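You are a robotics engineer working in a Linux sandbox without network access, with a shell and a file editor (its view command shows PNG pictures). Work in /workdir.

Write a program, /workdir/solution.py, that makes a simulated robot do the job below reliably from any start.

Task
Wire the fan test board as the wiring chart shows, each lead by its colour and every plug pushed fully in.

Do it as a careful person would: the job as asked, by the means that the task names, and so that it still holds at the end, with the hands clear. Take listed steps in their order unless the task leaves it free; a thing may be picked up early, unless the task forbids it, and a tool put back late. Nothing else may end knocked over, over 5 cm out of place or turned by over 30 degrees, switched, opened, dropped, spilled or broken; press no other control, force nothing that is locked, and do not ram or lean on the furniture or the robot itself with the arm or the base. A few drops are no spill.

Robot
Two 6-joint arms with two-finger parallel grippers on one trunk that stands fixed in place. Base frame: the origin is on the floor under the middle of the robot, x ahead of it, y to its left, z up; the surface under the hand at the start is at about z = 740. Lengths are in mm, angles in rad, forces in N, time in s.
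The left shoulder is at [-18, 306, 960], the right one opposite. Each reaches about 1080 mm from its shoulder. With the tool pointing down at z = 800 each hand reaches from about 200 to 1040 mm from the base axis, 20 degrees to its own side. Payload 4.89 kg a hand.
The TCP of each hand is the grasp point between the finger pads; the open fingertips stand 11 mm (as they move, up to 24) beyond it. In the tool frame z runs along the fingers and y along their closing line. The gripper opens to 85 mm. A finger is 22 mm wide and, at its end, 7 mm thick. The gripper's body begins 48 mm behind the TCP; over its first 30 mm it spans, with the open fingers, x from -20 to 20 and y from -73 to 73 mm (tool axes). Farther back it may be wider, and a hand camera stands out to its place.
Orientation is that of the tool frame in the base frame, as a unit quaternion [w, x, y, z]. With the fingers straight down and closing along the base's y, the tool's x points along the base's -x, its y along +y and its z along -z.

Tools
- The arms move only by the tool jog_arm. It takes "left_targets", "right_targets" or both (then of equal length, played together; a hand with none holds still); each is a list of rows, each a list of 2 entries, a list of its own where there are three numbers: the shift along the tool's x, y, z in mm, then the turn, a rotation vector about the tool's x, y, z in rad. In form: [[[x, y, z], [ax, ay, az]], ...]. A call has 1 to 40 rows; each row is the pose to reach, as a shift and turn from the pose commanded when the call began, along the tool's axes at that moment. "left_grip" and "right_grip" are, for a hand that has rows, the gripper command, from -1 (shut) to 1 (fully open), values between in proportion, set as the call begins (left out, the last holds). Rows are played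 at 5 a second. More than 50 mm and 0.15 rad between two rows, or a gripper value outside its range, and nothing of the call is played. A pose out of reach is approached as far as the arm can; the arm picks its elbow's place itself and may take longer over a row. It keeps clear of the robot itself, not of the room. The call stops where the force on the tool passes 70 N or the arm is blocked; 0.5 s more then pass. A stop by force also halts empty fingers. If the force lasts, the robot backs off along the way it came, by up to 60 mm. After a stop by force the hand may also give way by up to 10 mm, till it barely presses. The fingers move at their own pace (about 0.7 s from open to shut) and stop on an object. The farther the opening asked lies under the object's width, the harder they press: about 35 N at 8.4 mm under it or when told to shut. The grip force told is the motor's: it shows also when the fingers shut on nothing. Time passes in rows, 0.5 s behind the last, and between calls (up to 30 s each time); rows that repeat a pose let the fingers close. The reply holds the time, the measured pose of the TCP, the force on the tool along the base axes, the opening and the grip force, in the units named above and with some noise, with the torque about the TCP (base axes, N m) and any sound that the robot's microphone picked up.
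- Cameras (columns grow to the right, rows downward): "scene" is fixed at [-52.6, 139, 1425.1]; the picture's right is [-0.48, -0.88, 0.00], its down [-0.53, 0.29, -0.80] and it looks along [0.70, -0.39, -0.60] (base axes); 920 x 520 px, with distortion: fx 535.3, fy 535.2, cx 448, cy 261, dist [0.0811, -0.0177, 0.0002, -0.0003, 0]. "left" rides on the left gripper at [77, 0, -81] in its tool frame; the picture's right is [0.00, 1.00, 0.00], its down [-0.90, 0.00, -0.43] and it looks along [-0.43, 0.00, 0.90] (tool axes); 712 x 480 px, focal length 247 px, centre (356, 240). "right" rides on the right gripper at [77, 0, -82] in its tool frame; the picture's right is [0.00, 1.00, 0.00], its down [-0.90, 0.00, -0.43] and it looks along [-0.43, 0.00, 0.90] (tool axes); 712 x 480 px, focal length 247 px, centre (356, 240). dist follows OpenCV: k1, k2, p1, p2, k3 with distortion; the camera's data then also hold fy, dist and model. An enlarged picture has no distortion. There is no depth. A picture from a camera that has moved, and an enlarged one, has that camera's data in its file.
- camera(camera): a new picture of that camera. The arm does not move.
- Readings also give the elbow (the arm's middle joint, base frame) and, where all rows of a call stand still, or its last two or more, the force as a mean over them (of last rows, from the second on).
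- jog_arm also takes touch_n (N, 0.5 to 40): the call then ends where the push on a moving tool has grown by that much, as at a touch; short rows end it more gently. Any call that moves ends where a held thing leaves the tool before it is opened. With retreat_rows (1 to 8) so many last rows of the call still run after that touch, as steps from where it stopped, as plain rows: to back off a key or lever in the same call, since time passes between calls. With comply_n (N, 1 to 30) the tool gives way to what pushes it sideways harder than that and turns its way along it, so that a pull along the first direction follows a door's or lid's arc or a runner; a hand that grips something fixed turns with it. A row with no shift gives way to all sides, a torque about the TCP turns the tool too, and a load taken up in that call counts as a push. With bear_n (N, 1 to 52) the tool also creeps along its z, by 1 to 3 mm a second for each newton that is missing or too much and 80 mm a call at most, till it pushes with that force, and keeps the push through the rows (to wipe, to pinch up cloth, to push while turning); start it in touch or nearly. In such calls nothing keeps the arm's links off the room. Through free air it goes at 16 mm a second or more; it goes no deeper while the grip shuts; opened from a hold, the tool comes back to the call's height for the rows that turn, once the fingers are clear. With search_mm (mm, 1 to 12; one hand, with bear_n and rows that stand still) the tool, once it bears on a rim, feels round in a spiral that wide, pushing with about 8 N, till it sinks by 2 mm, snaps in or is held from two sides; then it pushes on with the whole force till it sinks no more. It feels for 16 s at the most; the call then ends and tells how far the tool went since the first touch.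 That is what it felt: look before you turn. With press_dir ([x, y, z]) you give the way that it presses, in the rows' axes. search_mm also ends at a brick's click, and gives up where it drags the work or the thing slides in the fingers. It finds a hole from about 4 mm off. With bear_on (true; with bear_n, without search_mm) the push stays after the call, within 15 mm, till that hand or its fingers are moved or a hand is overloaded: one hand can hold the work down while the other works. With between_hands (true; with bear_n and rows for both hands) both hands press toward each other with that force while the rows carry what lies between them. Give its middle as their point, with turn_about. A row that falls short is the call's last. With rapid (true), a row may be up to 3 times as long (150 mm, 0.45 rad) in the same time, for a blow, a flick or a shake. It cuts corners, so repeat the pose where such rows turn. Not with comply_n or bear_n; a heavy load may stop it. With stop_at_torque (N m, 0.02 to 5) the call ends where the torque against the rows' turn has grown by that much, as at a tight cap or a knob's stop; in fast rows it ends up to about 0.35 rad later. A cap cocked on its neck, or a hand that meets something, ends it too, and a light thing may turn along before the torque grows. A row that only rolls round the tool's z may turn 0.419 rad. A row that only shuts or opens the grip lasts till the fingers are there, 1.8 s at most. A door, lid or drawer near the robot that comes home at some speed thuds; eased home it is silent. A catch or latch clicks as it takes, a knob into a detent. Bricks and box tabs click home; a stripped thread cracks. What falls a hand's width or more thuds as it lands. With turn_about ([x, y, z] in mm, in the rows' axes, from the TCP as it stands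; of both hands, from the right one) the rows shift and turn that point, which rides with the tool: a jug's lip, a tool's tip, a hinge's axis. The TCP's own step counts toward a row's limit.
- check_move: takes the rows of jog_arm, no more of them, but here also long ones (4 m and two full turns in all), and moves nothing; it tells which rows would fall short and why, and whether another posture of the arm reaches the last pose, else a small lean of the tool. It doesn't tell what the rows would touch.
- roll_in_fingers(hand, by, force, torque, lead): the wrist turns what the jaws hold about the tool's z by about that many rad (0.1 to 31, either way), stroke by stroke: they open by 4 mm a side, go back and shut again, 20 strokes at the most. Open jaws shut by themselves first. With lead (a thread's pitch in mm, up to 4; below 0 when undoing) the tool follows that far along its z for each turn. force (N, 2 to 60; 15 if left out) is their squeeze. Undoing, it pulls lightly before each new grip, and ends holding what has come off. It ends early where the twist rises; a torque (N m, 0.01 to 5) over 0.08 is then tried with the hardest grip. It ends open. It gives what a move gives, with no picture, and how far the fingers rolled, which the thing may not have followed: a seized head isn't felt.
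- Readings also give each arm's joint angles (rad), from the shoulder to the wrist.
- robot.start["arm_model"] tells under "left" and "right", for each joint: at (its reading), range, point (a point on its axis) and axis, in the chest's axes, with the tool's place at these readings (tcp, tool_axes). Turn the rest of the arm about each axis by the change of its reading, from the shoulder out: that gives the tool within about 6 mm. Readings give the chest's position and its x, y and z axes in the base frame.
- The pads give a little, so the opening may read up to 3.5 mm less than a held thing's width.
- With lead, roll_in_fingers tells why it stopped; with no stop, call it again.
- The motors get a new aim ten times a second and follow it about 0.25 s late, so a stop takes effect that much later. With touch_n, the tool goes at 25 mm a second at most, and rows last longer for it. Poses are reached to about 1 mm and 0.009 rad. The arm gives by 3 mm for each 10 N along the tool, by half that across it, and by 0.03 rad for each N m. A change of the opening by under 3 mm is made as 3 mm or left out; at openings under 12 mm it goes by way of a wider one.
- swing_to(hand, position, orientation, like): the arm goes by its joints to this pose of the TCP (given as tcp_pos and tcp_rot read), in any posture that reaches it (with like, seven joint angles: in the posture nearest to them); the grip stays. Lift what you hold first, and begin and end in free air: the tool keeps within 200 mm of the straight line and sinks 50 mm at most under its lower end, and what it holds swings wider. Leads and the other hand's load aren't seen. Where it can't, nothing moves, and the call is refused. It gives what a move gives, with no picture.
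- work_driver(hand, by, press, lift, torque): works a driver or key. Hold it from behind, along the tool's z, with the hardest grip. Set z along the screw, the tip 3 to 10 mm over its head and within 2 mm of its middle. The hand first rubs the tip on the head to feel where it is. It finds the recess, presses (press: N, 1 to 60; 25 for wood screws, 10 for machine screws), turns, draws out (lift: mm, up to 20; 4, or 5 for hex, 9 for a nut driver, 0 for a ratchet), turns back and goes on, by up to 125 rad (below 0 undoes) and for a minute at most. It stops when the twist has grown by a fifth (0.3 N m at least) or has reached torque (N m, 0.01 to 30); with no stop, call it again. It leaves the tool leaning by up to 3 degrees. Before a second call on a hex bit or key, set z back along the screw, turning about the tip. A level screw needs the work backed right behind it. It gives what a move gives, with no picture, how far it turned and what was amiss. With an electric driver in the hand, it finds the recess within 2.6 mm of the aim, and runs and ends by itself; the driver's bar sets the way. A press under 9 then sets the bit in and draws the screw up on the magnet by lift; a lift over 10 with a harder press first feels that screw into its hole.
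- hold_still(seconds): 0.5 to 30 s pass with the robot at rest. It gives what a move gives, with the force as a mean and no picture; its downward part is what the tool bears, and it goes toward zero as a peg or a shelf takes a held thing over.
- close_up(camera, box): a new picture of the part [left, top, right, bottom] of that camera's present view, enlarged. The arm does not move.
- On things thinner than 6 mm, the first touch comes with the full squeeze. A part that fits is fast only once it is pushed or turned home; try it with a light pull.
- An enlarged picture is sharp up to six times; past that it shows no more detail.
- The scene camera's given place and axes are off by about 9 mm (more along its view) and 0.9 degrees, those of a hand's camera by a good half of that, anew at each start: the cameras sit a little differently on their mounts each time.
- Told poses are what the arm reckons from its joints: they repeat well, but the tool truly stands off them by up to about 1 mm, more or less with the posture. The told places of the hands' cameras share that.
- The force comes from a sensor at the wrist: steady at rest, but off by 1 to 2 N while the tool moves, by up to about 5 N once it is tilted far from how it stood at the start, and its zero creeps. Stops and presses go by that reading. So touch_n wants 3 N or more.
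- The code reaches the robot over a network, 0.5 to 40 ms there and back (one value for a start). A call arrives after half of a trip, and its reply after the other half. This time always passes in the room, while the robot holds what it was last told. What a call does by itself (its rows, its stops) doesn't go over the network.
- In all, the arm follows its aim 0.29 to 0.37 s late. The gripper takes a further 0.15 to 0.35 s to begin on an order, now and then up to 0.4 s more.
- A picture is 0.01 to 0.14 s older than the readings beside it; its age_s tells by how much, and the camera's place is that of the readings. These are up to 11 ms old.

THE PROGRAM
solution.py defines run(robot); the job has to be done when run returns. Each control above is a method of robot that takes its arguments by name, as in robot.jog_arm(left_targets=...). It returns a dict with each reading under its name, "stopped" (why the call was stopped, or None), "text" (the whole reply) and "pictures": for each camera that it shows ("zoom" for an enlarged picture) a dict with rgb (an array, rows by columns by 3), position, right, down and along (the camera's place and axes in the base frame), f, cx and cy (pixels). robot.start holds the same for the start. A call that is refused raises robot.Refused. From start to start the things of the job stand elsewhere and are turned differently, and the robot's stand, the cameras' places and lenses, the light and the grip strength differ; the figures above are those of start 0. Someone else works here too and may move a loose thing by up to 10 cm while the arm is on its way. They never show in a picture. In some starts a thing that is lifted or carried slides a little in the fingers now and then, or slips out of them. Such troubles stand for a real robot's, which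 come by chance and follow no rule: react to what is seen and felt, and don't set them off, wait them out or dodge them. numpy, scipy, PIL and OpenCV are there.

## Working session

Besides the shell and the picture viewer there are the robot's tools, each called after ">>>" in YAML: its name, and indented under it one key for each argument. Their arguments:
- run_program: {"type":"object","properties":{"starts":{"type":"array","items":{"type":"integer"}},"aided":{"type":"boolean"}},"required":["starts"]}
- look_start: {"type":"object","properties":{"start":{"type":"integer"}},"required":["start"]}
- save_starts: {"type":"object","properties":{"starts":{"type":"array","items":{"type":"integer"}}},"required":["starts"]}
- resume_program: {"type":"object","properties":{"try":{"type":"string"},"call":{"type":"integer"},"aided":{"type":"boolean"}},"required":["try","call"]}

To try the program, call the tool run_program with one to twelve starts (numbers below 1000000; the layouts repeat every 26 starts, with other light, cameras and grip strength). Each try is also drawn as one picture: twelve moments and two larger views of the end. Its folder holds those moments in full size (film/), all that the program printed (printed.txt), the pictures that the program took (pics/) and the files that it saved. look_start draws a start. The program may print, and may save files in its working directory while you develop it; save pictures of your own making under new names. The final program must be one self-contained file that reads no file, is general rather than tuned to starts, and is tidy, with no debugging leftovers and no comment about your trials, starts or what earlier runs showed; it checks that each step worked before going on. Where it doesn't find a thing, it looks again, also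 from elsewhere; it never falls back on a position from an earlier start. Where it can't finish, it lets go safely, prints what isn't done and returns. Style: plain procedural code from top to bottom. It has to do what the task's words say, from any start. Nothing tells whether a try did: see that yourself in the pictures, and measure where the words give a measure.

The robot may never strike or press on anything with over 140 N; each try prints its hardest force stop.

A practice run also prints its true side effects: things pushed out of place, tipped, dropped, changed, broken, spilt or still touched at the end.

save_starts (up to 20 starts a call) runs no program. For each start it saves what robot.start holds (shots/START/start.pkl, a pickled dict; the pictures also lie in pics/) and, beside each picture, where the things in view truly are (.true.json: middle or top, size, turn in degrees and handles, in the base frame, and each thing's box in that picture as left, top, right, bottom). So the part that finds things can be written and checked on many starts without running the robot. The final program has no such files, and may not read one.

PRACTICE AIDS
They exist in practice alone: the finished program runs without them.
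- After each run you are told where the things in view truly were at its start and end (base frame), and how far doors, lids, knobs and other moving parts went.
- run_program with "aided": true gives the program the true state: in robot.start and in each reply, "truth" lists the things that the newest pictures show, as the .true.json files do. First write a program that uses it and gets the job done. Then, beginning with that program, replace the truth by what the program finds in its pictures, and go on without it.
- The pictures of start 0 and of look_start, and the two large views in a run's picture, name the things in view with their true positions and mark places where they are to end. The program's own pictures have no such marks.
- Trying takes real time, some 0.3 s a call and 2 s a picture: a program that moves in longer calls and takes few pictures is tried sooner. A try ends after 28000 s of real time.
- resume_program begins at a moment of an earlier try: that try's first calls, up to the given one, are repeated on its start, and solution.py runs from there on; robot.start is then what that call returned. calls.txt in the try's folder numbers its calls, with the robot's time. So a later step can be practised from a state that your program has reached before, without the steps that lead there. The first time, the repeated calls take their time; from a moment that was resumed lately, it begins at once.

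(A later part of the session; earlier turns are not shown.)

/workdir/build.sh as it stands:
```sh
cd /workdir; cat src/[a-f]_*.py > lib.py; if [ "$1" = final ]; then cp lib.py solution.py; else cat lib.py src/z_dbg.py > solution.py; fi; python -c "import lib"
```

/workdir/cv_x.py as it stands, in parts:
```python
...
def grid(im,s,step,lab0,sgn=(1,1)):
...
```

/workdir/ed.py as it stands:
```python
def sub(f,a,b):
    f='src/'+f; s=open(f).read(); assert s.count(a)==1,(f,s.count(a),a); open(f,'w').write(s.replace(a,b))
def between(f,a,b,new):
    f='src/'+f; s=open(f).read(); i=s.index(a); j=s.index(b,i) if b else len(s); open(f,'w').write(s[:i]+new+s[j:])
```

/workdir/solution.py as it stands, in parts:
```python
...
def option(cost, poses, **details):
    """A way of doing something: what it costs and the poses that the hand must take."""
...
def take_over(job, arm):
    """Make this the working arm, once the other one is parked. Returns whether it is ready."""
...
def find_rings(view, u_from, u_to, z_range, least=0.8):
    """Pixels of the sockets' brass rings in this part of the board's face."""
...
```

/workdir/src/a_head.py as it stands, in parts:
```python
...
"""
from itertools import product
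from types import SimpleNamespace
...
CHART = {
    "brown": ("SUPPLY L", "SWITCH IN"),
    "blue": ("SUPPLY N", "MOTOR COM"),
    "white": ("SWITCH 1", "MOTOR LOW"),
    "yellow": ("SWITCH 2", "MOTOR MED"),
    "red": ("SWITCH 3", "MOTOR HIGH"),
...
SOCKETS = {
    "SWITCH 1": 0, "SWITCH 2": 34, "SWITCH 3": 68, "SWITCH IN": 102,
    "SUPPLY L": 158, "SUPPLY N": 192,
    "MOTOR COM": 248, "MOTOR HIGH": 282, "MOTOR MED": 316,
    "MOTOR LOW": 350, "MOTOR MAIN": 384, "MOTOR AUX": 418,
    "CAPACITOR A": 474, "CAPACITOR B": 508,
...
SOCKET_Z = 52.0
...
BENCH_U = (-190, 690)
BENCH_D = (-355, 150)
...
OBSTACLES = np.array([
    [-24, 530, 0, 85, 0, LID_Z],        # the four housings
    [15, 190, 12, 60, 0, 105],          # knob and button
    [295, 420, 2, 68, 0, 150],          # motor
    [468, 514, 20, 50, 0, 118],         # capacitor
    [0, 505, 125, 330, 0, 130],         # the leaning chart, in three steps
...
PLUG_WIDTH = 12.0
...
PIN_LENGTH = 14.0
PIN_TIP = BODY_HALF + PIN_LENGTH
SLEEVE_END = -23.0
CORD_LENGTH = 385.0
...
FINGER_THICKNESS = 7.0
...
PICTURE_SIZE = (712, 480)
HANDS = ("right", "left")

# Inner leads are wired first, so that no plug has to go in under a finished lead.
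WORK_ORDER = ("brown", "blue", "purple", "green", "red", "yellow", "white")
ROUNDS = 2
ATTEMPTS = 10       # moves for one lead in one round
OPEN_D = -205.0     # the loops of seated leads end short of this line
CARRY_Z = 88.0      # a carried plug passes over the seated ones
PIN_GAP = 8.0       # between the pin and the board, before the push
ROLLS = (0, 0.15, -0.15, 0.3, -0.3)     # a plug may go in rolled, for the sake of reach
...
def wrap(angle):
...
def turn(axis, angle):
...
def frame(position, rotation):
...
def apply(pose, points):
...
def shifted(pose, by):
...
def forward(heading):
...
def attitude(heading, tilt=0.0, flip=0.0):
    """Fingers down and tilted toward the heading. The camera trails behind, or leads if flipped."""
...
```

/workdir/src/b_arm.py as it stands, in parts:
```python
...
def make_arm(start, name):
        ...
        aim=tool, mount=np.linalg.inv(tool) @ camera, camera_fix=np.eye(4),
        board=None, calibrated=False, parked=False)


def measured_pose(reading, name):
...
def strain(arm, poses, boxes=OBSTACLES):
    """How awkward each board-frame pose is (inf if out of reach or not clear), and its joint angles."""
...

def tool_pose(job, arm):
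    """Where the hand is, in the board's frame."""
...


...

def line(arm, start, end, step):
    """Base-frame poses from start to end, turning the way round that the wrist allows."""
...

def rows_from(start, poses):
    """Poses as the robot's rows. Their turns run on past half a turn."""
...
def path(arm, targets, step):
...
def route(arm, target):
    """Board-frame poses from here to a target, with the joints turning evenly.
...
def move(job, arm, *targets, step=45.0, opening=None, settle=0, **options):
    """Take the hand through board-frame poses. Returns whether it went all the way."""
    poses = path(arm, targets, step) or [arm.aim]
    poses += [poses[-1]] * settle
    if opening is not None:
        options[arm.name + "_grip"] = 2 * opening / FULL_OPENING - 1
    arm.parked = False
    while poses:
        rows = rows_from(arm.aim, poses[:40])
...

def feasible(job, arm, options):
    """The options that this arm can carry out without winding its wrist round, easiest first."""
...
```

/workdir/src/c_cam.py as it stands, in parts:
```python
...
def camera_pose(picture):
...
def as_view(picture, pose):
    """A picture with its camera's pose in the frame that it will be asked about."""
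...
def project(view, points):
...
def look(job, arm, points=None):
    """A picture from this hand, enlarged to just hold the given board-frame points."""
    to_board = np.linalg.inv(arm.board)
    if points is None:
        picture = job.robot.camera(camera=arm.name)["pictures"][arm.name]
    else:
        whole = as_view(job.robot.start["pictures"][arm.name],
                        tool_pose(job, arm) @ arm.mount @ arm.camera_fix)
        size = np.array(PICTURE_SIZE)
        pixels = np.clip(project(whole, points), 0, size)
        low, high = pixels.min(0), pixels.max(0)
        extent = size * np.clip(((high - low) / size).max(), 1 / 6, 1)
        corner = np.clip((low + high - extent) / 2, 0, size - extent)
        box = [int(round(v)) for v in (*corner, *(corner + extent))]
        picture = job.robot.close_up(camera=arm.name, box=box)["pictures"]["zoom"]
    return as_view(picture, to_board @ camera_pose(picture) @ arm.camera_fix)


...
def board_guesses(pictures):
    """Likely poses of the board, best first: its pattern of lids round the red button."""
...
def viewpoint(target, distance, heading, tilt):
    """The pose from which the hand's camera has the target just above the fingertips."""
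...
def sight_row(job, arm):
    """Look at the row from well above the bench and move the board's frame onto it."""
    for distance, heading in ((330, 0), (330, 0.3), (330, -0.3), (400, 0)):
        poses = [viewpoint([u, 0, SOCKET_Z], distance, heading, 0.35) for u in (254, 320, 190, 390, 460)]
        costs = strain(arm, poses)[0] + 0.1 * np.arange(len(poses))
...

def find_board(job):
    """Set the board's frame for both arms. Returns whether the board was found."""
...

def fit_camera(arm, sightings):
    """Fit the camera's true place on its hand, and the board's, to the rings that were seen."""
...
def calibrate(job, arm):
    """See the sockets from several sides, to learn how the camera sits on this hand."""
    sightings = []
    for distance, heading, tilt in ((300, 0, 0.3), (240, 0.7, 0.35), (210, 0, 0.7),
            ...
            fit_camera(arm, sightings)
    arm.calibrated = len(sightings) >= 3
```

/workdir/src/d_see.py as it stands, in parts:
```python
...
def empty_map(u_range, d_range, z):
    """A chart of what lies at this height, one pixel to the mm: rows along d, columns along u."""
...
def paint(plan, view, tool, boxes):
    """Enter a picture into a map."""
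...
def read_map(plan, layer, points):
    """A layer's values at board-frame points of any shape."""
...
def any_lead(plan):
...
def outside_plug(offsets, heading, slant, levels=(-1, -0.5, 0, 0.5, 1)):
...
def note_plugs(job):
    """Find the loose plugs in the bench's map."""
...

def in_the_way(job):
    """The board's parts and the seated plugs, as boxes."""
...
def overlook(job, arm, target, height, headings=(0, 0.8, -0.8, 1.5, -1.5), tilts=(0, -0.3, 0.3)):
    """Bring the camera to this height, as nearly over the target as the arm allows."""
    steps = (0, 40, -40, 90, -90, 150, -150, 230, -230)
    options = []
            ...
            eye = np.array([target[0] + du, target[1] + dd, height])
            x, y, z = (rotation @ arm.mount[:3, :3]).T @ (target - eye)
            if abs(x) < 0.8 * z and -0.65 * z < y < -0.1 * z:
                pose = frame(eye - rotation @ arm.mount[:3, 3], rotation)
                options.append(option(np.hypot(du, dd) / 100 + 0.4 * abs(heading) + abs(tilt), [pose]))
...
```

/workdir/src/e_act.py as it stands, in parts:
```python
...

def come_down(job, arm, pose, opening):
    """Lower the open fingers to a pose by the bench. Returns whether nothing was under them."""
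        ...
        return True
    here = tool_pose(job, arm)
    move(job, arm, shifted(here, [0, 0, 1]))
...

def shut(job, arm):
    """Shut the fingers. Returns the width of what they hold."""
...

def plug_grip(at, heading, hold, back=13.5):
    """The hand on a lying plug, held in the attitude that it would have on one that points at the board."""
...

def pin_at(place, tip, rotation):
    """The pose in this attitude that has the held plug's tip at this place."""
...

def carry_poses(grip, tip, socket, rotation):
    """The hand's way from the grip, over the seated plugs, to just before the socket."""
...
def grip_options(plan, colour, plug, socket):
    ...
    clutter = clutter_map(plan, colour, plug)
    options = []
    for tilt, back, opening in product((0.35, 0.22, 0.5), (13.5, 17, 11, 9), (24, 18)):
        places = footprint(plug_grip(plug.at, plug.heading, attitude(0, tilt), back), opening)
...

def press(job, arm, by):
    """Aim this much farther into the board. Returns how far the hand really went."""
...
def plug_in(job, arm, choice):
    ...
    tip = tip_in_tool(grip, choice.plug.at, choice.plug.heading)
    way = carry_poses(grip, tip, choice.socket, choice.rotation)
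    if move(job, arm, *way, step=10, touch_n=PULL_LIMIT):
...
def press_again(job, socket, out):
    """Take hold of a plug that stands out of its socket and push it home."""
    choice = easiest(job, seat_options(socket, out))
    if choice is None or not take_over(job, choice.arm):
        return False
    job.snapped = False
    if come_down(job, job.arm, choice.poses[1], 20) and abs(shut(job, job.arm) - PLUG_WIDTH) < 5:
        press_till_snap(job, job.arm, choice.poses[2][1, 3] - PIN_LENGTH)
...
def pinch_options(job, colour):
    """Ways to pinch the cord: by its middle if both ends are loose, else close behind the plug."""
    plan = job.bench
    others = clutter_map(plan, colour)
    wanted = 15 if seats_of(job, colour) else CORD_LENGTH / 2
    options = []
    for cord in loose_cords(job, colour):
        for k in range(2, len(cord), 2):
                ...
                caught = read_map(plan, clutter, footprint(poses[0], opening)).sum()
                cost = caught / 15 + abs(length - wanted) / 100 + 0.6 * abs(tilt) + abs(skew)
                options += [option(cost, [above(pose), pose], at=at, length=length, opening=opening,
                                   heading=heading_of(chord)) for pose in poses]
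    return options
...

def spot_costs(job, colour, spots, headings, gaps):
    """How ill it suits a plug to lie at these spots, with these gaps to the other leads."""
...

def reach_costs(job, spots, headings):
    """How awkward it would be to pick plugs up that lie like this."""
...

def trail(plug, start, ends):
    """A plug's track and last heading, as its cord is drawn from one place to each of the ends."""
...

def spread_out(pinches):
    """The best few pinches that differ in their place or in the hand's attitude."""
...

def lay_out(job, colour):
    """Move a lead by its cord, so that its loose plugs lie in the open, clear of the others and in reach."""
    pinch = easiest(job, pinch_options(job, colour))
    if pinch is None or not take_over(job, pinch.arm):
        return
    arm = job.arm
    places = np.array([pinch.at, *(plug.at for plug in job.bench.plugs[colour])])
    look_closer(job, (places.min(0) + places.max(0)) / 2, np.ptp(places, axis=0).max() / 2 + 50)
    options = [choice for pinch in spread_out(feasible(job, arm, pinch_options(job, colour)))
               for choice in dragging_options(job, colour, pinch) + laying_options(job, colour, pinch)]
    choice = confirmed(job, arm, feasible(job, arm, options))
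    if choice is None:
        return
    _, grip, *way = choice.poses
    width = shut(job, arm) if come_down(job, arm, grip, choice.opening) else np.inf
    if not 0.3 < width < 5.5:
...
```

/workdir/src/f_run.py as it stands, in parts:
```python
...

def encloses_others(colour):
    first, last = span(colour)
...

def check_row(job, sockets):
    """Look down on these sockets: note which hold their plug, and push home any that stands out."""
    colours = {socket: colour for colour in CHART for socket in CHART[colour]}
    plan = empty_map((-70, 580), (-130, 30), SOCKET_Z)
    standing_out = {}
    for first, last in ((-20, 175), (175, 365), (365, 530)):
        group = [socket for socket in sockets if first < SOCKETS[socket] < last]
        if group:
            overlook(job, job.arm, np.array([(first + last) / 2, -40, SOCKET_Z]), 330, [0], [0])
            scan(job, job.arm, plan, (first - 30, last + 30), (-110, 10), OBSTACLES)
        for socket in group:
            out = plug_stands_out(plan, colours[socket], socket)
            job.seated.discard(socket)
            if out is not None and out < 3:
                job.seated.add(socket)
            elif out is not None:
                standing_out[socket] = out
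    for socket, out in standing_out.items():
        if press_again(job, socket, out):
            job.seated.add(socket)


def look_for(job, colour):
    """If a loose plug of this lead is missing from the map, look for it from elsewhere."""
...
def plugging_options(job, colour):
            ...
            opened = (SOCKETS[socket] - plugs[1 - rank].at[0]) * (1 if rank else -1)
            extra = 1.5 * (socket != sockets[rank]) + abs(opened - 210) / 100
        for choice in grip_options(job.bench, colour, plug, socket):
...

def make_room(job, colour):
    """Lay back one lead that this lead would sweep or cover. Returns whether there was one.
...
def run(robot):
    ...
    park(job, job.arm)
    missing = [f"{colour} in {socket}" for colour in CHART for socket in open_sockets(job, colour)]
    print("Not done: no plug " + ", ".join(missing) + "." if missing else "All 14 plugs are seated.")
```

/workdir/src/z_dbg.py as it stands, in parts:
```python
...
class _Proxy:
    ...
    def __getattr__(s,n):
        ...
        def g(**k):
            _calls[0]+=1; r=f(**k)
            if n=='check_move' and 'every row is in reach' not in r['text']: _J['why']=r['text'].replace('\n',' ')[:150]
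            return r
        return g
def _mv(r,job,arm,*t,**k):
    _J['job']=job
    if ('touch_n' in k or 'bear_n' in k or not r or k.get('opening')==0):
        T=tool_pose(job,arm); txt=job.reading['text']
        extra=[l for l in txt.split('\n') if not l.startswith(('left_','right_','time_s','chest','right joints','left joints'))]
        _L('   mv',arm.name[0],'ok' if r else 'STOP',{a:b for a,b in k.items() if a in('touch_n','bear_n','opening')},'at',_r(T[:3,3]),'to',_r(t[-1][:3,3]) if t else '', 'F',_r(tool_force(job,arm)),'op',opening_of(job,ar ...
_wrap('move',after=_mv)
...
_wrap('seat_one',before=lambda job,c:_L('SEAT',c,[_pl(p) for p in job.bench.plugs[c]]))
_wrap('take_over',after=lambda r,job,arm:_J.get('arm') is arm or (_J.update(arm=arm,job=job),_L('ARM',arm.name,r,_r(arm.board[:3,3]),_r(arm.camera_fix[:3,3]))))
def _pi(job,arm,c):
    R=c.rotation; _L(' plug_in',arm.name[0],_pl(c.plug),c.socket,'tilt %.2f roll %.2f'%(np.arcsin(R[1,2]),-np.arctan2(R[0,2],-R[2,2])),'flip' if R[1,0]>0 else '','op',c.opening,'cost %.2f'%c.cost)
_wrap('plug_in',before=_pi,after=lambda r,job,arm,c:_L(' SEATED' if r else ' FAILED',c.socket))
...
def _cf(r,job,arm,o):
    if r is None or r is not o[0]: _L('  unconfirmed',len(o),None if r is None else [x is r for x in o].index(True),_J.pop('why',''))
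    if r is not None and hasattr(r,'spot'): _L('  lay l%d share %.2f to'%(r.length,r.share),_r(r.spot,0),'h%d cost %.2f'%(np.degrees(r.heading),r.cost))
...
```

```bash
cd /workdir; cp -r src old/src_016; cat > /tmp/e2.py <<'EOF'
from ed import *
import re
# mechanical: the working arm is job.arm
for f in ('b_arm.py','c_cam.py','d_see.py','e_act.py','f_run.py'):
    s=open('src/'+f).read()
    s=s.replace('(job, job.arm, ','(job, ').replace('(job, job.arm)','(job)').replace('(job, arm, ','(job, ').replace('(job, arm)','(job)')
    open('src/'+f,'w').write(s)
sub('a_head.py','from itertools import product','from itertools import combinations, permutations, product')
between('a_head.py','# Inner leads are wired first','CARRY_Z','''ROUNDS = 2
ATTEMPTS = 10       # moves for one lead in one round
''')
sub('a_head.py','''FLIPS =''','''LEANS = (0, 0.25, -0.25, 0.45, -0.45)   # and it may be picked up with the hand leaning sideways
FLIPS =''')
sub('b_arm.py','board=None, calibrated=False, parked=False)','board=None)')
between('b_arm.py','def tool_pose','def line','''def tool_pose(job):
    """Where the hand is, in the board's frame."""
    return np.linalg.inv(job.arm.board) @ measured_pose(job.reading, job.arm.name)


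def tool_force(job):
    return job.arm.board[:3, :3].T @ job.reading[job.arm.name + "_contact_force"]


def opening_of(job):
    return job.reading[job.arm.name + "_opening"]


''')
sub('b_arm.py','''all the way."""
    poses = path''','''all the way."""
    arm = job.arm
    poses = path''')
sub('b_arm.py','    arm.parked = False\n','')
between('b_arm.py','def feasible',None,'''def feasible(job, options):
    """The options that the arm can carry out without winding its wrist round, easiest first."""
    if not options:
        return []
    poses = np.concatenate([choice.poses for choice in options])
    strains, joints = map(np.concatenate, zip(*(strain(job.arm, poses[k:k + 500], in_the_way(job))
                                                for k in range(0, len(poses), 500))))
    starts = np.cumsum([0] + [len(choice.poses) for choice in options[:-1]])
    winding = np.maximum.reduceat(joints[:, 5], starts) - np.minimum.reduceat(joints[:, 5], starts)
    for failed in job.failed:
        strains += 0.5 * (np.abs((poses - failed)[:, :3] / [0.2, 0.2, 0.2, 8]).max((1, 2)) < 1)
    costs = np.maximum.reduceat(strains, starts) + [choice.cost for choice in options]
    return [SimpleNamespace(**{**vars(options[k]), "cost": costs[k]})
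            for k in np.argsort(costs, kind="stable") if np.isfinite(costs[k]) and winding[k] < 3.5]


def easiest(job, options):
    return next(iter(feasible(job, options)), None)


def confirmed(job, options):
    """The easiest of these options whose whole way the robot too says that it can go."""
    arm = job.arm
    options = feasible(job, options)
    for choice in options[:6] + options[6::10][:6]:
        poses = path(arm, [*route(arm, choice.poses[0]), *choice.poses[1:]], 45)
        rows = rows_from(arm.aim, poses[::-1 - len(poses) // 40][::-1])
        if "every row is in reach" in job.robot.check_move(**{arm.name + "_targets": rows})["text"]:
            return choice
    return None


def travel(job, target, *then, **options):
    """Take the empty hand clear of the leads, on to a pose, and from there through further ones."""
    here = np.linalg.inv(job.arm.board) @ job.arm.aim
    if here[2, 3] < 95:
        move(job, shifted(here, [0, 0, 100 - here[2, 3]]))
    return move(job, *route(job.arm, target), *then, settle=1, **options)


def park(job):
    """Lift the hand out of the way, to a spot by its shoulder that is clear of the wall."""
    foot = job.arm.pivots[0]
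    spots = [np.linalg.inv(job.arm.board) @ frame([foot[0] + 280, foot[1] * part, foot[2] + 440],
                                                  attitude(-np.pi / 2)) for part in (1.0, 0.85, 0.7)]
    return travel(job, next((spot for spot in spots if spot[1, 3] < 170), spots[-1]))

''')
sub('c_cam.py','''    """A picture from this hand, enlarged to just hold the given board-frame points."""
    to_board = np.linalg.inv(arm.board)
    if points is None:
        picture = job.robot.camera(camera=arm.name)["pictures"][arm.name]
    else:
        whole = as_view(job.robot.start["pictures"][arm.name],
                        tool_pose(job) @ arm.mount @ arm.camera_fix)
        size = np.array(PICTURE_SIZE)
        pixels = np.clip(project(whole, points), 0, size)
        low, high = pixels.min(0), pixels.max(0)
        extent = size * np.clip(((high - low) / size).max(), 1 / 6, 1)
        corner = np.clip((low + high - extent) / 2, 0, size - extent)
        box = [int(round(v)) for v in (*corner, *(corner + extent))]
        picture = job.robot.close_up(camera=arm.name, box=box)["pictures"]["zoom"]
    return as_view(picture, to_board @ camera_pose(picture) @ arm.camera_fix)
''','''    """A picture from the hand, enlarged to just hold these board-frame points."""
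    arm = job.arm
    whole = as_view(job.robot.start["pictures"][arm.name], tool_pose(job) @ arm.mount @ arm.camera_fix)
    size = np.array(PICTURE_SIZE)
    pixels = np.clip(project(whole, points), 0, size)
    low, high = pixels.min(0), pixels.max(0)
    extent = size * np.clip(((high - low) / size).max(), 1 / 6, 1)
    corner = np.clip((low + high - extent) / 2, 0, size - extent)
    box = [int(round(v)) for v in (*corner, *(corner + extent))]
    picture = job.robot.close_up(camera=arm.name, box=box)["pictures"]["zoom"]
    return as_view(picture, np.linalg.inv(arm.board) @ camera_pose(picture) @ arm.camera_fix)
''')
sub('c_cam.py','def look(job, points=None):','def look(job, points):')
sub('c_cam.py','''move the board's frame onto it."""
''','''move the board's frame onto it."""
    arm = job.arm
''')
between('c_cam.py','def find_board','def fit_camera','')
sub('c_cam.py','''how the camera sits on this hand."""
''','''how the camera sits on the hand."""
    arm = job.arm
''')
sub('c_cam.py','''    arm.calibrated = len(sightings) >= 3
''','''    return len(sightings) >= 3


def find_board(job):
    """Find the board, park the arm that reaches it less well and calibrate the other one."""
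    arms = [make_arm(job.robot.start, name) for name in HANDS]
    pictures = list(job.robot.start["pictures"].values())
    middle = [viewpoint([u, 0, SOCKET_Z], 330, 0, 0.35) for u in (100, 254)]
    for _ in range(3):
        for guess in board_guesses(pictures)[:2]:
            for arm in arms:
                arm.board = guess
            working, job.arm = sorted(arms, key=lambda arm: np.minimum(strain(arm, middle)[0], 9).sum())
            parked = park(job)
            job.arm = working
            if parked and sight_row(job) and calibrate(job):
                return True
        for job.arm in arms:
            job.arm.board = np.eye(4)
            move(job, shifted(job.arm.aim, [0, 0, 60]))
        pictures = [job.robot.camera(camera=name)["pictures"][name] for name in ("scene", *HANDS)]
    return False
''')
sub('d_see.py','''    """Bring the camera to this height, as nearly over the target as the arm allows."""
''','''    """Bring the camera to this height, as nearly over the target as it can. Returns whether it got there."""
    mount = job.arm.mount
''')
sub('d_see.py','(rotation @ arm.mount[:3, :3])','(rotation @ mount[:3, :3])')
sub('d_see.py','rotation @ arm.mount[:3, 3]','rotation @ mount[:3, 3]')
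sub('d_see.py','''    choice = confirmed(job, feasible(job, options))
    if choice:
        travel(job, choice.poses[0], opening=22)
''','''    choice = confirmed(job, options)
    return choice is not None and travel(job, choice.poses[0], opening=22)
''')
EOF
python /tmp/e2.py; grep -n "arm" src/d_see.py src/e_act.py | cut -c1-150
```

```text
src/d_see.py:212:    mount = job.arm.mount
src/e_act.py:108:    move(job, shifted(np.linalg.inv(arm.board) @ arm.aim, [0, by, 0]), step=4, settle=1)
src/e_act.py:150:        arm.aim = measured_pose(job.reading, arm.name)
src/e_act.py:196:    if choice is None or not take_over(job, choice.arm):
src/e_act.py:284:    return np.minimum(strain(job.arm, grips, in_the_way(job))[0].reshape(-1, 2).min(1), 3)
src/e_act.py:394:    if pinch is None or not take_over(job, pinch.arm):
src/e_act.py:396:    arm = job.arm
```

```bash
cd /workdir; cat > /tmp/e3.py <<'EOF'
from ed import *
between('e_act.py','def come_down','def shut','''def come_down(job, pose, opening, landing=None):
    """Lower the open fingers to a pose by the bench, or to a landing from which they slide on to it.

    Returns whether nothing was in their way.
    """
    first = pose if landing is None else landing
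    if not travel(job, above(first), backed_off(first, 35), opening=opening):
        return False
    short = 0
    if not move(job, first, step=5, touch_n=3.5):
        here = tool_pose(job)
        move(job, shifted(here, [0, 0, 1]))
        short = here[2, 3] - first[2, 3] + 1
    if short > 5.5:
        return False
    return np.allclose(first, pose) or move(job, shifted(pose, [0, 0, short]), step=5, touch_n=14)


''')
between('e_act.py','def plug_grip','def pin_at','''def plug_grip(at, heading, hold, back=13.5, opening=PLUG_WIDTH):
    """The hand on a lying plug, held in the attitude that it would have on one that points at the board."""
    height = 1 + abs(hold[2, 1]) * (opening / 2 + FINGER_THICKNESS)
    return hand_at(at - back * forward(heading)[:2], turn("z", heading) @ hold, height)


def tip_in_tool(grip, at, heading):
    """Where the pin's tip is in the tool's frame once the fingers have centred and squared the plug."""
    lean = np.arcsin(abs(grip[2, 1]))
    tip = [*(at + PIN_TIP * forward(heading)[:2]), (np.cos(lean) + np.sin(lean)) * PLUG_WIDTH / 2]
    return apply(np.linalg.inv(grip), tip) * [1, 0, 1]


''')
between('e_act.py','def carry_poses','def press(','''def carry_poses(grip, tip, socket, rotation, withdrawal):
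    """The hand's way from the grip, over the seated plugs, to just before the socket."""
    u = SOCKETS[socket]
    free = shifted(grip, withdrawal)
    start = apply(free, tip)
    places = [[u + np.clip(start[0] - u, -40, 40), -40, CARRY_Z],
              [u, -PIN_GAP - 2, CARRY_Z - 8], [u, -PIN_GAP, SOCKET_Z]]
    out = min(-75 - free[1, 3], 0)
    return [free, shifted(free, [0, out, CARRY_Z - start[2]]),
            *(pin_at(place, tip, rotation) for place in places)]


def approaches(plan, colour, plug, tilt):
    """Ways to get the fingers round this plug without catching anything else, the best first.

    Where a cord crosses the plug, they land behind it and push the cord ahead as they slide up.
    """
    way = forward(plug.heading)[:2]
    clutter = clutter_map(plan, colour, plug)
    bodies = cv2.morphologyEx(any_lead(plan), cv2.MORPH_OPEN, np.ones((7, 7)))
    crossed = read_map(plan, clutter, plug.at + np.outer(np.arange(0, PIN_TIP), way)).sum() > 2

    def caught(back, opening, own, others):
        places = footprint(plug_grip(plug.at, plug.heading, attitude(0, tilt), back), opening)
        beside = (outside_plug(places - plug.at, plug.heading, plug.slant) > 2.5) & (
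            np.abs((places - plug.at) @ [way[1], -way[0]]) > 6)
        return np.maximum(beside * read_map(plan, own, places), others * read_map(plan, clutter, places)).sum()

    found = []
    for back, opening, slide in product((13.5, 17, 11, 9), (24, 18), (0, 14, 26, 38)):
        trouble = caught(back + slide, opening, plan.masks[colour], 1)
        if trouble < 20 and slide:
            trouble += caught(back, opening, bodies, 0)
        cost = (trouble / 20 + abs(back - 13.5) / 20 + 0.2 * (opening < 24)
                + 0.6 * bool(slide) + slide / 100)
        if trouble < 20:
            found.append((cost, back, opening, slide, slide + 25 * bool(slide or crossed)))
    return sorted(found)


def grip_options(plan, colour, plug, socket):
    """Ways to take this plug to this socket."""
    options = []
    for tilt in (0.35, 0.22, 0.5):
        for (cost, back, opening, slide, withdraw), lean, flip in product(
                approaches(plan, colour, plug, tilt)[:2], LEANS, FLIPS):
            hold = turn("y", lean) @ attitude(0, tilt, flip)
            grip = plug_grip(plug.at, plug.heading, hold, back)
            landing = plug_grip(plug.at, plug.heading, hold, back + slide, opening)
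            tip = tip_in_tool(grip, plug.at, plug.heading)
            withdrawal = [0, 0, 4 if withdraw else 18] - withdraw * forward(plug.heading)
            cost += 0
            for roll in ROLLS:
                rotation = turn("y", roll) @ attitude(0, tilt, flip)
                way = carry_poses(grip, tip, socket, rotation, withdrawal)
                poses = [above(landing), grip, *way[1:], shifted(way[-1], [0, PIN_GAP + PIN_LENGTH, 0])]
                options.append(option(
                    cost + abs(tilt - 0.35) + abs(roll) + 2.5 * abs(lean) + 0.1 * flip, poses,
                    plug=plug, socket=socket, landing=landing, grip=grip, opening=opening,
                    withdrawal=withdrawal, rotation=rotation))
    return options


'''.replace("            cost += 0\n",""))
sub('e_act.py','np.linalg.inv(arm.board) @ arm.aim','np.linalg.inv(job.arm.board) @ job.arm.aim')
sub('e_act.py','arm.aim = measured_pose(job.reading, arm.name)','job.arm.aim = measured_pose(job.reading, job.arm.name)')
sub('e_act.py','''    if not come_down(job, choice.grip, choice.opening) or abs(shut(job) - PLUG_WIDTH) > 1.5:
''','''    reached = come_down(job, choice.grip, choice.opening, choice.landing)
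    if not reached or abs(shut(job) - PLUG_WIDTH) > 1.5:
''')
sub('e_act.py','carry_poses(grip, tip, choice.socket, choice.rotation)','carry_poses(grip, tip, choice.socket, choice.rotation, choice.withdrawal)')
sub('e_act.py','''    choice = easiest(job, seat_options(socket, out))
    if choice is None or not take_over(job, choice.arm):''','''    choice = confirmed(job, seat_options(socket, out))
    if choice is None:''')
sub('e_act.py','''    """Ways to pinch the cord: by its middle if both ends are loose, else close behind the plug."""''','''    """Ways to pinch the cord, the closer behind a loose plug the better."""''')
sub('e_act.py','''    wanted = 15 if seats_of(job, colour) else CORD_LENGTH / 2
    options = []
    for cord in loose_cords(job, colour):''','''    options = []
    for end, cord in enumerate(loose_cords(job, colour)):''')
sub('e_act.py','abs(length - wanted) / 100','length / 100')
sub('e_act.py','''at=at, length=length, opening=opening,
                                   heading=heading_of(chord))''','''at=at, end=end, length=length,
                                   opening=opening, heading=heading_of(chord))''')
between('e_act.py','def spot_costs','def reach_costs','''def spot_costs(colour, spots, gaps):
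    """How ill it suits a plug to lie at these spots, with these gaps to the other leads."""
    u, d = spots.T
    return (np.maximum(32 - gaps, 0) / 6 + np.maximum(70 - gaps, 0) / 100
            + np.maximum(-240 - d, 0) / 25 + np.abs(u - np.mean(span(colour))) / 500)


''')
between('e_act.py','def trail','def spread_out','''def trail(plug, length, start, ends):
    """A plug's track and last heading, as its cord is drawn from one place to each of the ends."""
    length = max(1.05 * np.linalg.norm(plug - start), 0.75 * length)
    track = [np.tile(plug, (len(ends), 1))]
    for part in np.linspace(0.05, 1, 20):
        hand = start + part * (ends - start)
        gap = track[-1] - hand
        track.append(hand + gap * length / np.maximum(np.linalg.norm(gap, axis=1, keepdims=True), length))
    return np.stack(track, 1), heading_of(gap)


def dragging_options(job, colour, pinch):
    """Ways to draw a wholly loose lead over the bench by its cord, with the plugs trailing."""
    plugs = [plug.at for plug in job.bench.plugs[colour]] or [pinch.at + [0, CORD_LENGTH / 2]]
    ends = np.array([end for end in product(range(-150, 651, 20), range(INNER_D, -119, 15))
                     if np.linalg.norm(end - pinch.at) > 30], float)
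    room = room_map(job, colour)
    trails = [trail(plug, pinch.length if end == pinch.end else CORD_LENGTH - pinch.length, pinch.at, ends)
              for end, plug in enumerate(plugs)]
    costs = np.linalg.norm(ends - pinch.at, axis=1) / 250
    spins = 0
    for plug, (track, headings) in zip(plugs, trails):
        gaps = read_map(job.bench, room, track)
        costs += (spot_costs(colour, track[:, -1], gaps[:, -1]) + np.maximum(12 - gaps, 0).mean(1) / 5
                  + 2 * (np.linalg.norm(track[:, -1] - plug, axis=1) < 20)) / len(plugs)
        spins = spins + wrap(headings - heading_of(plug - pinch.at)) / len(plugs)
    if len(plugs) == 2:
        costs += np.maximum(32 - np.linalg.norm(trails[0][0][:, -1] - trails[1][0][:, -1], axis=1), 0) / 8
    best = np.argsort(costs)[:150]
    costs[best] += np.min([reach_costs(job, track[best, -1], ways[best]) for track, ways in trails], 0)
    options = []
    for k, part in product(sorted(best, key=costs.__getitem__)[:50], (1, 0.5, 0)):
        spin = turn("z", part * spins[k])
        drawn = frame([*ends[k], 0] - spin @ [*pinch.at, 0], spin) @ pinch.poses[1]
        options.append(option(pinch.cost + costs[k] + 0.3 * (1 - part) * abs(spins[k]),
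                              [*pinch.poses, shifted(drawn, [0, 0, 20]), shifted(drawn, [0, 0, 8])],
                              opening=pinch.opening, spot=trails[0][0][k, -1], heading=trails[0][1][k],
                              length=pinch.length, share=0))
    return options


def spots_for(job, colour, pinch, reach):
    """Where a lifted plug may be laid, and which way pointing; the best first, with their costs."""
    room = room_map(job, colour)
    u, d, headings = (grid.ravel() for grid in np.meshgrid(
        np.arange(-100, 621, 20.0), np.arange(-270, -89, 20.0), np.radians(np.arange(-180, 180, 30))))
    spots, ways = np.stack([u, d], 1), np.stack([-np.sin(headings), np.cos(headings)], 1)
    ends = spots - reach * ways
    seats = seats_of(job, colour)
    track = spots[:, None] - ways[:, None] * np.linspace(0, reach + 15, 8)[:, None]
    moved = np.linalg.norm(spots - pinch.at - reach * forward(pinch.heading)[:2], axis=1)
    costs = (spot_costs(colour, spots, read_map(job.bench, room, spots))
             + np.maximum(16 - read_map(job.bench, room, track), 0).mean(1) / 10
             + moved / 400 + 0.3 * np.abs(wrap(headings - pinch.heading)))
    if not seats:
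        costs += moved / 300 + np.maximum(pinch.at[1] - ends[:, 1], 0) / 60
        for end, plug in enumerate(job.bench.plugs[colour]):
            costs += (end != pinch.end) * np.maximum(55 - np.linalg.norm(spots - plug.at, axis=1), 0) / 12
    allowed = ((ends > [BENCH_U[0] + 30, INNER_D]) & (ends < [BENCH_U[1] - 30, -75])).all(1)
    for seat in seats:
        allowed &= np.linalg.norm(ends - seat[:2], axis=1) < CORD_LENGTH - pinch.length - 35
    best = [k for k in np.argsort(costs) if allowed[k]][:150]
    if best:
        costs[best] += reach_costs(job, spots[best], headings[best])
    return [(costs[k], spots[k], headings[k]) for k in sorted(best, key=costs.__getitem__)[:40]]


def laying_options(job, colour, pinch):
    """Ways to lift a pinched cord till its plug hangs free, and to lay it out again elsewhere."""
    reach = pinch.length - SLEEVE_END
    grip = pinch.poses[1]
    options = []
    for cost, spot, heading in spots_for(job, colour, pinch, reach):
        way = forward(heading)
        spin = turn("z", heading - pinch.heading)
        laid = frame([*spot, 0] - reach * way - spin @ [*pinch.at, 0], spin) @ grip
        for share, slant in ((1, 0), (1, 0.5), (1, 1), (0.5, 0), (0.5, 1), (0.15, 1)):
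            height = share * (reach + 45)
            hung = shifted(laid, max(share * reach - 20, 15) * way + [0, 0, height])
            lifted = shifted(grip, [*(slant * (hung - grip)[:2, 3]), height])
            if all(np.linalg.norm(pose[:3, 3] - [0, 0, 20] - seat) < CORD_LENGTH - pinch.length - 10
                   for seat in seats_of(job, colour) for pose in (lifted, hung)):
                poses = [*pinch.poses, lifted, hung, shifted(laid, 15 * way + [0, 0, 12]),
                         shifted(laid, [0, 0, 8])]
                options.append(option(pinch.cost + cost + 1.5 * (1 - share) + 0.4 * slant, poses,
                                      opening=pinch.opening, spot=spot, heading=heading,
                                      length=pinch.length, share=share))
    return options


''')
between('e_act.py','def lay_out','    _, grip, *way','''def lay_out(job, colour):
    """Move a lead by its cord, so that a loose plug comes to lie clear of the others and in reach."""
    pinch = easiest(job, pinch_options(job, colour))
    if pinch is None:
        return
    places = np.array([pinch.at, *(plug.at for plug in job.bench.plugs[colour])])
    look_closer(job, (places.min(0) + places.max(0)) / 2, np.ptp(places, axis=0).max() / 2 + 50)
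    options = []
    for pinch in spread_out(feasible(job, pinch_options(job, colour))):
        liftable = seats_of(job, colour) or pinch.length < 70
        options += (laying_options if liftable else dragging_options)(job, colour, pinch)
    choice = confirmed(job, options)
    if choice is None:
        return
''')
sub('a_head.py','''CARRY_Z =''','''INNER_D = -320      # no cord is taken farther out than this, lest it slide off the bench
CARRY_Z =''')
sub('d_see.py','''def in_the_way''','''def looks_empty(job, socket):
    """Whether this socket's whole ring shows from the front."""
    u = SOCKETS[socket]
    choice = confirmed(job, [option(abs(heading), [viewpoint([u, 0, SOCKET_Z], 230, heading, 0.6)])
                             for heading in (0, 0.4, -0.4, 0.8, -0.8)])
    if choice is None or not travel(job, choice.poses[0], opening=22):
        return False
    view = look(job, [[u - 50, 0, SOCKET_Z], [u + 50, 0, SOCKET_Z]])
    return len(find_rings(view, u - 7, u + 7, 7)) > 0


def in_the_way''')
between('f_run.py','def encloses_others','def look_for','''def check_row(job, sockets):
    """Look down on these sockets: note which hold their plug, and push home any that stands out."""
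    colours = {socket: colour for colour in CHART for socket in CHART[colour]}
    plan = empty_map((-70, 580), (-130, 30), SOCKET_Z)
    standing_out = {}
    for first, last in ((-20, 175), (175, 365), (365, 530)):
        group = [socket for socket in sockets if first < SOCKETS[socket] < last]
        if group and overlook(job, np.array([(first + last) / 2, -40, SOCKET_Z]), 330, [0], [0]):
            scan(job, plan, (first - 30, last + 30), (-110, 10), OBSTACLES)
            standing_out |= {socket: plug_stands_out(plan, colours[socket], socket) for socket in group}
    for socket, out in standing_out.items():
        if out is None:
            home = socket in job.seated and not looks_empty(job, socket)
        else:
            job.seated.discard(socket)
            home = out < 3 or press_again(job, socket, out)
        job.seated = job.seated | {socket} if home else job.seated - {socket}


''')
sub('f_run.py','''extra = 1.5 * (socket != sockets[rank]) + abs(opened - 210) / 100''','''extra = 1.5 * (socket != sockets[rank]) + max(210 - opened, (opened - 210) / 3) / 100''')
sub('f_run.py','''    if choice is None or not take_over(job, choice.arm):''','''    if choice is None:''')
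sub('f_run.py','confirmed(job, feasible(job, grip_options(job.bench, colour, plug, choice.socket)))','confirmed(job, grip_options(job.bench, colour, plug, choice.socket))')
between('f_run.py','def make_room','    missing = ','''def hanging_line(colour):
    """Points along the line, seen from above, in which this lead's cord will hang once it is wired."""
    first, last = span(colour)
    middle = (first + last) / 2
    depth = 65 + np.sqrt(max(137 ** 2 - (middle - first - 25) ** 2, 0))
    corners = [(first, 0), (first + 3, -65), (middle - 20, -depth),
               (middle + 20, -depth), (last - 3, -65), (last, 0)]
    return np.concatenate([np.linspace(a, b, 30) for a, b in zip(corners, corners[1:])])


def hindrance(job, earlier, later):
    """How much it hinders the wiring of one lead that another is wired before it."""
    def gap(place):
        return np.linalg.norm(hanging_line(earlier) - place, axis=1).min()

    covers = sum(np.clip((34 - gap(plug.at)) / 14, 0, 1) for plug in job.bench.plugs[later])
    bars = any(gap([SOCKETS[socket], -50]) < 20 for socket in open_sockets(job, later))
    encloses = span(earlier)[0] < span(later)[0] < span(earlier)[1]
    interrupts = len(open_sockets(job, later)) < len(open_sockets(job, earlier))
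    return covers + 3 * bars + 0.15 * encloses + 20 * interrupts


def next_lead(job, colours):
    """Which of these leads to go on with: one that hinders the others little and can be picked up."""
    hindrances = {pair: hindrance(job, *pair) for pair in permutations(colours, 2)}
    costs = dict.fromkeys(colours, np.inf)
    for order in permutations(colours):
        costs[order[0]] = min(costs[order[0]], sum(map(hindrances.get, combinations(order, 2))))
    leads = [colour for colour in sorted(costs, key=costs.get) if costs[colour] < min(costs.values()) + 1.5]
    return next((colour for colour in leads if easiest(job, plugging_options(job, colour))), leads[0])


def wire_leads(job):
    """Seat plug after plug. A lead is laid out anew if it can't be picked up, or after two setbacks."""
    attempts, setbacks = dict.fromkeys(CHART, 0), dict.fromkeys(CHART, 0)
    while colours := [colour for colour in CHART if open_sockets(job, colour) and attempts[colour] < ATTEMPTS]:
        survey(job)
        colour = next_lead(job, colours)
        look_for(job, colour)
        attempts[colour] += 1 if any(loose_cords(job, colour)) else ATTEMPTS / 2
        seated = seat_one(job, colour) if setbacks[colour] < 2 else None
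        setbacks[colour] = setbacks[colour] + 1 if seated is False else 0
        if seated is None and open_sockets(job, colour):
            lay_out(job, colour)


def run(robot):
    job = SimpleNamespace(robot=robot, reading=robot.start, arm=None, bench=None,
                          seated=set(), failed=[], snapped=False)
    if not find_board(job):
        print("Not done: the test board was not found, so no lead is wired.")
        return
    for _ in range(ROUNDS):
        wire_leads(job)
        check_row(job, SOCKETS)
        if len(job.seated) == len(SOCKETS):
            break
    park(job)
''')
# debug hooks
s=open('src/z_dbg.py').read()
s=s.replace('job,arm,','job,').replace('job,arm)','job)').replace('job,arm:','job:').replace("arm.name[0],","")
import re
s=re.sub(r"_wrap\('take_over'.*\n","_wrap('calibrate',after=lambda r,job:_L('ARM',job.arm.name,r,_r(job.arm.board[:3,3]),_r(job.arm.camera_fix[:3,3])))\n_wrap('looks_empty',after=lambda r,job,s:_L('EMPTY?',s,r))\n",s)
s=s.replace('camera=arm.name','camera=job.arm.name')
s=s.replace("'op',c.opening,'cost %.2f'%c.cost)","'op',c.opening,*(['lean %.2f'%abs(c.grip[2,1])]*int(abs(c.grip[2,1])>.1)),*(['slide %.0f wd %.0f'%(np.linalg.norm((c.grip-c.landing)[:2,3]),np.linalg.norm(c.withdrawal[:2]))]*int(c.withdrawal[2]<9)),'cost %.2f'%c.cost)")
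s=s.replace("if r is None or r is not o[0]: _L('  unconfirmed',len(o),None if r is None else [x is r for x in o].index(True),_J.pop('why',''))","if r is None or 'why' in _J: _L('  unconfirmed',len(o),r is not None,_J.pop('why',''))")
s=s.replace("_J['why']=r['text'].replace('\\n',' ')[:150]","_J['why']=__import__('re').sub(r'(, \\d+)+','..',r['text'].replace('\\n',' '))[:150]")
open('src/z_dbg.py','w').write(s)
EOF
python /tmp/e3.py && sh build.sh && python -m pyflakes solution.py 2>&1 | head; cat > t4.py <<'EOF'
from vw import *
import time,re,sys,glob
class Fake:
    def check_move(s,**k): return {'text':'every row is in reach'}
def setmap(job,run,ns):
    job.bench=empty_map(BENCH_U,BENCH_D,6)
    for n in ns: paint(job.bench,*load(run,n)[:3])
    note_plugs(job)
def job_at(run,c=None,ns=None):
    f=sorted(glob.glob(f'runs/{run}/c0*.pkl'))[0] if c is None else f'runs/{run}/c{c:04d}.pkl'
    d,pics=pickle.load(open(f,'rb')); job=SimpleNamespace(**d); job.robot=Fake()
    if ns is None:
        w=2 if c is None else int(re.search(r'survey c%d w(\d+)'%c,open(f'runs/{run}/log.txt').read())[1]); ns=(w-1,w)
    setmap(job,run,ns); return job
def desc(ch):
    if ch is None: return '-'
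    return '%.1f'%ch.cost+('L%d'%(100*abs(ch.grip[2,1])) if abs(ch.grip[2,1])>.1 else '')+('s%d'%np.linalg.norm((ch.grip-ch.landing)[:2,3]) if ch.withdrawal[2]<9 else '')
RUNS='016_start1 016_start2 016_start3 016_start4 013_start5 016_start7 016_start8 016_start9 013_start10 016_start11 016_start12 016_start13 013_start14 013_start16'.split()
if __name__=='__main__':
  for run in RUNS:
    job=job_at(run); out=[]; t=time.time()
    for c in ('white','red','purple'):
        r=[]
        for p in sorted(job.bench.plugs[c],key=lambda p:p.at[0]):
            s=open_sockets(job,c)[-1]
            r.append(desc(easiest(job,grip_options(job.bench,c,p,s))))
        out.append(c[:2]+' '+'/'.join(r))
    print(run[9:],' '.join(out),'%.0fs'%(time.time()-t),next_lead(job,list(CHART)),flush=True)
EOF
timeout 570 python t4.py
```

```text
python3.13: No module named pyflakes
1 wh 0.0/1.0L24 re 0.1s0/0.0s0 pu 0.1s0/0.3s0 2s green
2 wh 1.6L43/1.1L24 re 1.4/1.1 pu 1.0/0.9 3s brown
3 wh 1.1L24/0.6L24 re 0.5/0.5 pu 1.7s38/1.3s0 3s brown
4 wh 1.3L43/- re 0.5/0.4 pu 2.3s0/2.3s0 3s brown
5 wh 1.9L43/1.3L43 re 0.8/0.8 pu -/- 3s brown
7 wh 2.1L43/1.2L43 re 1.4L24/1.0L24 pu 0.0s0/0.4s0 3s brown
8 wh 1.6L43/- re 1.6L24/1.3L24s0 pu 1.5L24/0.9s0 3s brown
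9 wh 0.1/0.1 re 0.7/1.2 pu 0.2/0.3 3s green
10 wh -/1.4L43 re 1.3L24s0/0.9s0 pu 0.5s0/1.6s0 3s yellow
11 wh 1.3L43/- re 1.1L24/1.2 pu 0.0/0.0 3s brown
12 wh 1.0L24/0.8L24 re 0.7/0.7 pu 2.0L24s0/3.4L43s26 4s brown
13 wh -/- re -/0.6 pu 0.0/0.0s0 3s brown
14 wh 0.6/0.0 re 0.4s0/0.5s0 pu 0.0s0/0.1s0 3s brown
16 wh -/- re 1.3L24/1.3s38 pu 0.3/0.4s0 3s brown
```

```bash
cd /workdir; python - <<'EOF'
from ed import *
sub('e_act.py','''    crossed = read_map(plan, clutter, plug.at + np.outer(np.arange(0, PIN_TIP), way)).sum() > 2
''','''    across = np.array([way[1], -way[0]])
    flanks = plug.at + np.outer(np.arange(0, PIN_TIP), way) + np.multiply.outer([[-10], [10]], across)
    crossed = read_map(plan, clutter, flanks).sum() > 3
''')
sub('e_act.py','''        beside = (outside_plug(places - plug.at, plug.heading, plug.slant) > 2.5) & (
            np.abs((places - plug.at) @ [way[1], -way[0]]) > 6)
''','''        offsets = places - plug.at
        beside = (outside_plug(offsets, plug.heading, plug.slant) > 2.5) & (np.abs(offsets @ across) > 6)
''')
EOF
sh build.sh; cat > t6.py <<'EOF'
from t4 import *
def before(run,pat):
    L=open(f'runs/{run}/log.txt').read().split('\n'); i=[k for k,l in enumerate(L) if re.search(pat,l)][0]
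    s=[x for x in L[:i] if 'survey' in x][-1]; return job_at(run,int(re.search(r'c(\d+) w',s)[1]))
def lay(job,c):
    t=time.time(); o=[]
    for p in spread_out(feasible(job,pinch_options(job,c))):
        o+=(laying_options if seats_of(job,c) or p.length<70 else dragging_options)(job,c,p)
    r=easiest(job,o)
    print('  ',c,[(*np.round(p.at).tolist(),round(np.degrees(p.heading))) for p in job.bench.plugs[c]],desc(easiest(job,plugging_options(job,c))),'|',len(o),r and (r.length,r.share,np.round(r.spot).tolist(),round(np.degrees(r.heading)),round(float(r.cost),2),np.round(r.poses[1][:2,3]).tolist(),np.round(r.poses[-1][:2,3]).tolist()),'%.1fs'%(time.time()-t))
if __name__=='__main__':
  for run in '016_start13 013_start16 013_start10 016_start4 016_start8 016_start11 016_start7'.split():
    try: job=before(run,'LAY white')
    except IndexError: continue
    print(run,end=''); lay(job,'white')
  job=before('016_start3','SEAT green'); lay(job,'green')
  job=job_at('013_start5'); lay(job,'purple')
EOF
python t6.py
```

```text
016_start13   white [(-119.0, -29.0, 37), (-81.0, 0.0, 37)] - | 1260 (95, 0, [-72.0, -70.0], 48, 2.6, [-4.0, -104.0], [98.0, -228.0]) 5.5s
013_start16   white [(-65.0, -130.0, 11), (-112.0, -139.0, 11)] 2.9L43 | 300 (175, 0, [-12.0, -169.0], 64, 6.82, [-30.0, -320.0], [179.0, -258.0]) 4.2s
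013_start10   white [(-44.0, -82.0, 10), (-91.0, -89.0, 9)] 2.1L43 | 1080 (35, 1, [20.0, -110.0], 30, 4.8, [-30.0, -143.0], [57.0, -163.0]) 5.3s
016_start4   white [(-102.0, -144.0, -14), (-61.0, -156.0, -15)] 1.8L24 | 1440 (15, 1, [20.0, -150.0], 0, 1.54, [-75.0, -190.0], [20.0, -187.0]) 5.3s
016_start8   white [(-7.0, -207.0, 17), (-53.0, -221.0, 17)] 1.7L24 | 1260 (25, 1, [40.0, -230.0], 60, 2.52, [12.0, -258.0], [90.0, -253.0]) 4.9s
016_start11   white [(-8.0, -168.0, -5), (40.0, -173.0, -5)] 1.7L24 | 1440 (45, 1, [40.0, -110.0], 30, 2.75, [33.0, -240.0], [74.0, -168.0]) 5.4s
016_start7   white [(-39.0, -205.0, 52), (22.0, -166.0, 55)] 0.8 | 1440 (15, 1, [20.0, -110.0], 60, 1.6, [53.0, -188.0], [54.0, -130.0]) 5.3s
   green [(344.0, -234.0, 6)] - | 1260 (55, 1, [380.0, -230.0], 0, 1.33, [356.0, -314.0], [380.0, -309.0]) 1.1s
   purple [(514.0, -159.0, 0), (465.0, -160.0, 4)] - | 1440 (25, 1, [580.0, -110.0], 0, 1.14, [517.0, -208.0], [580.0, -159.0]) 1.8s
```

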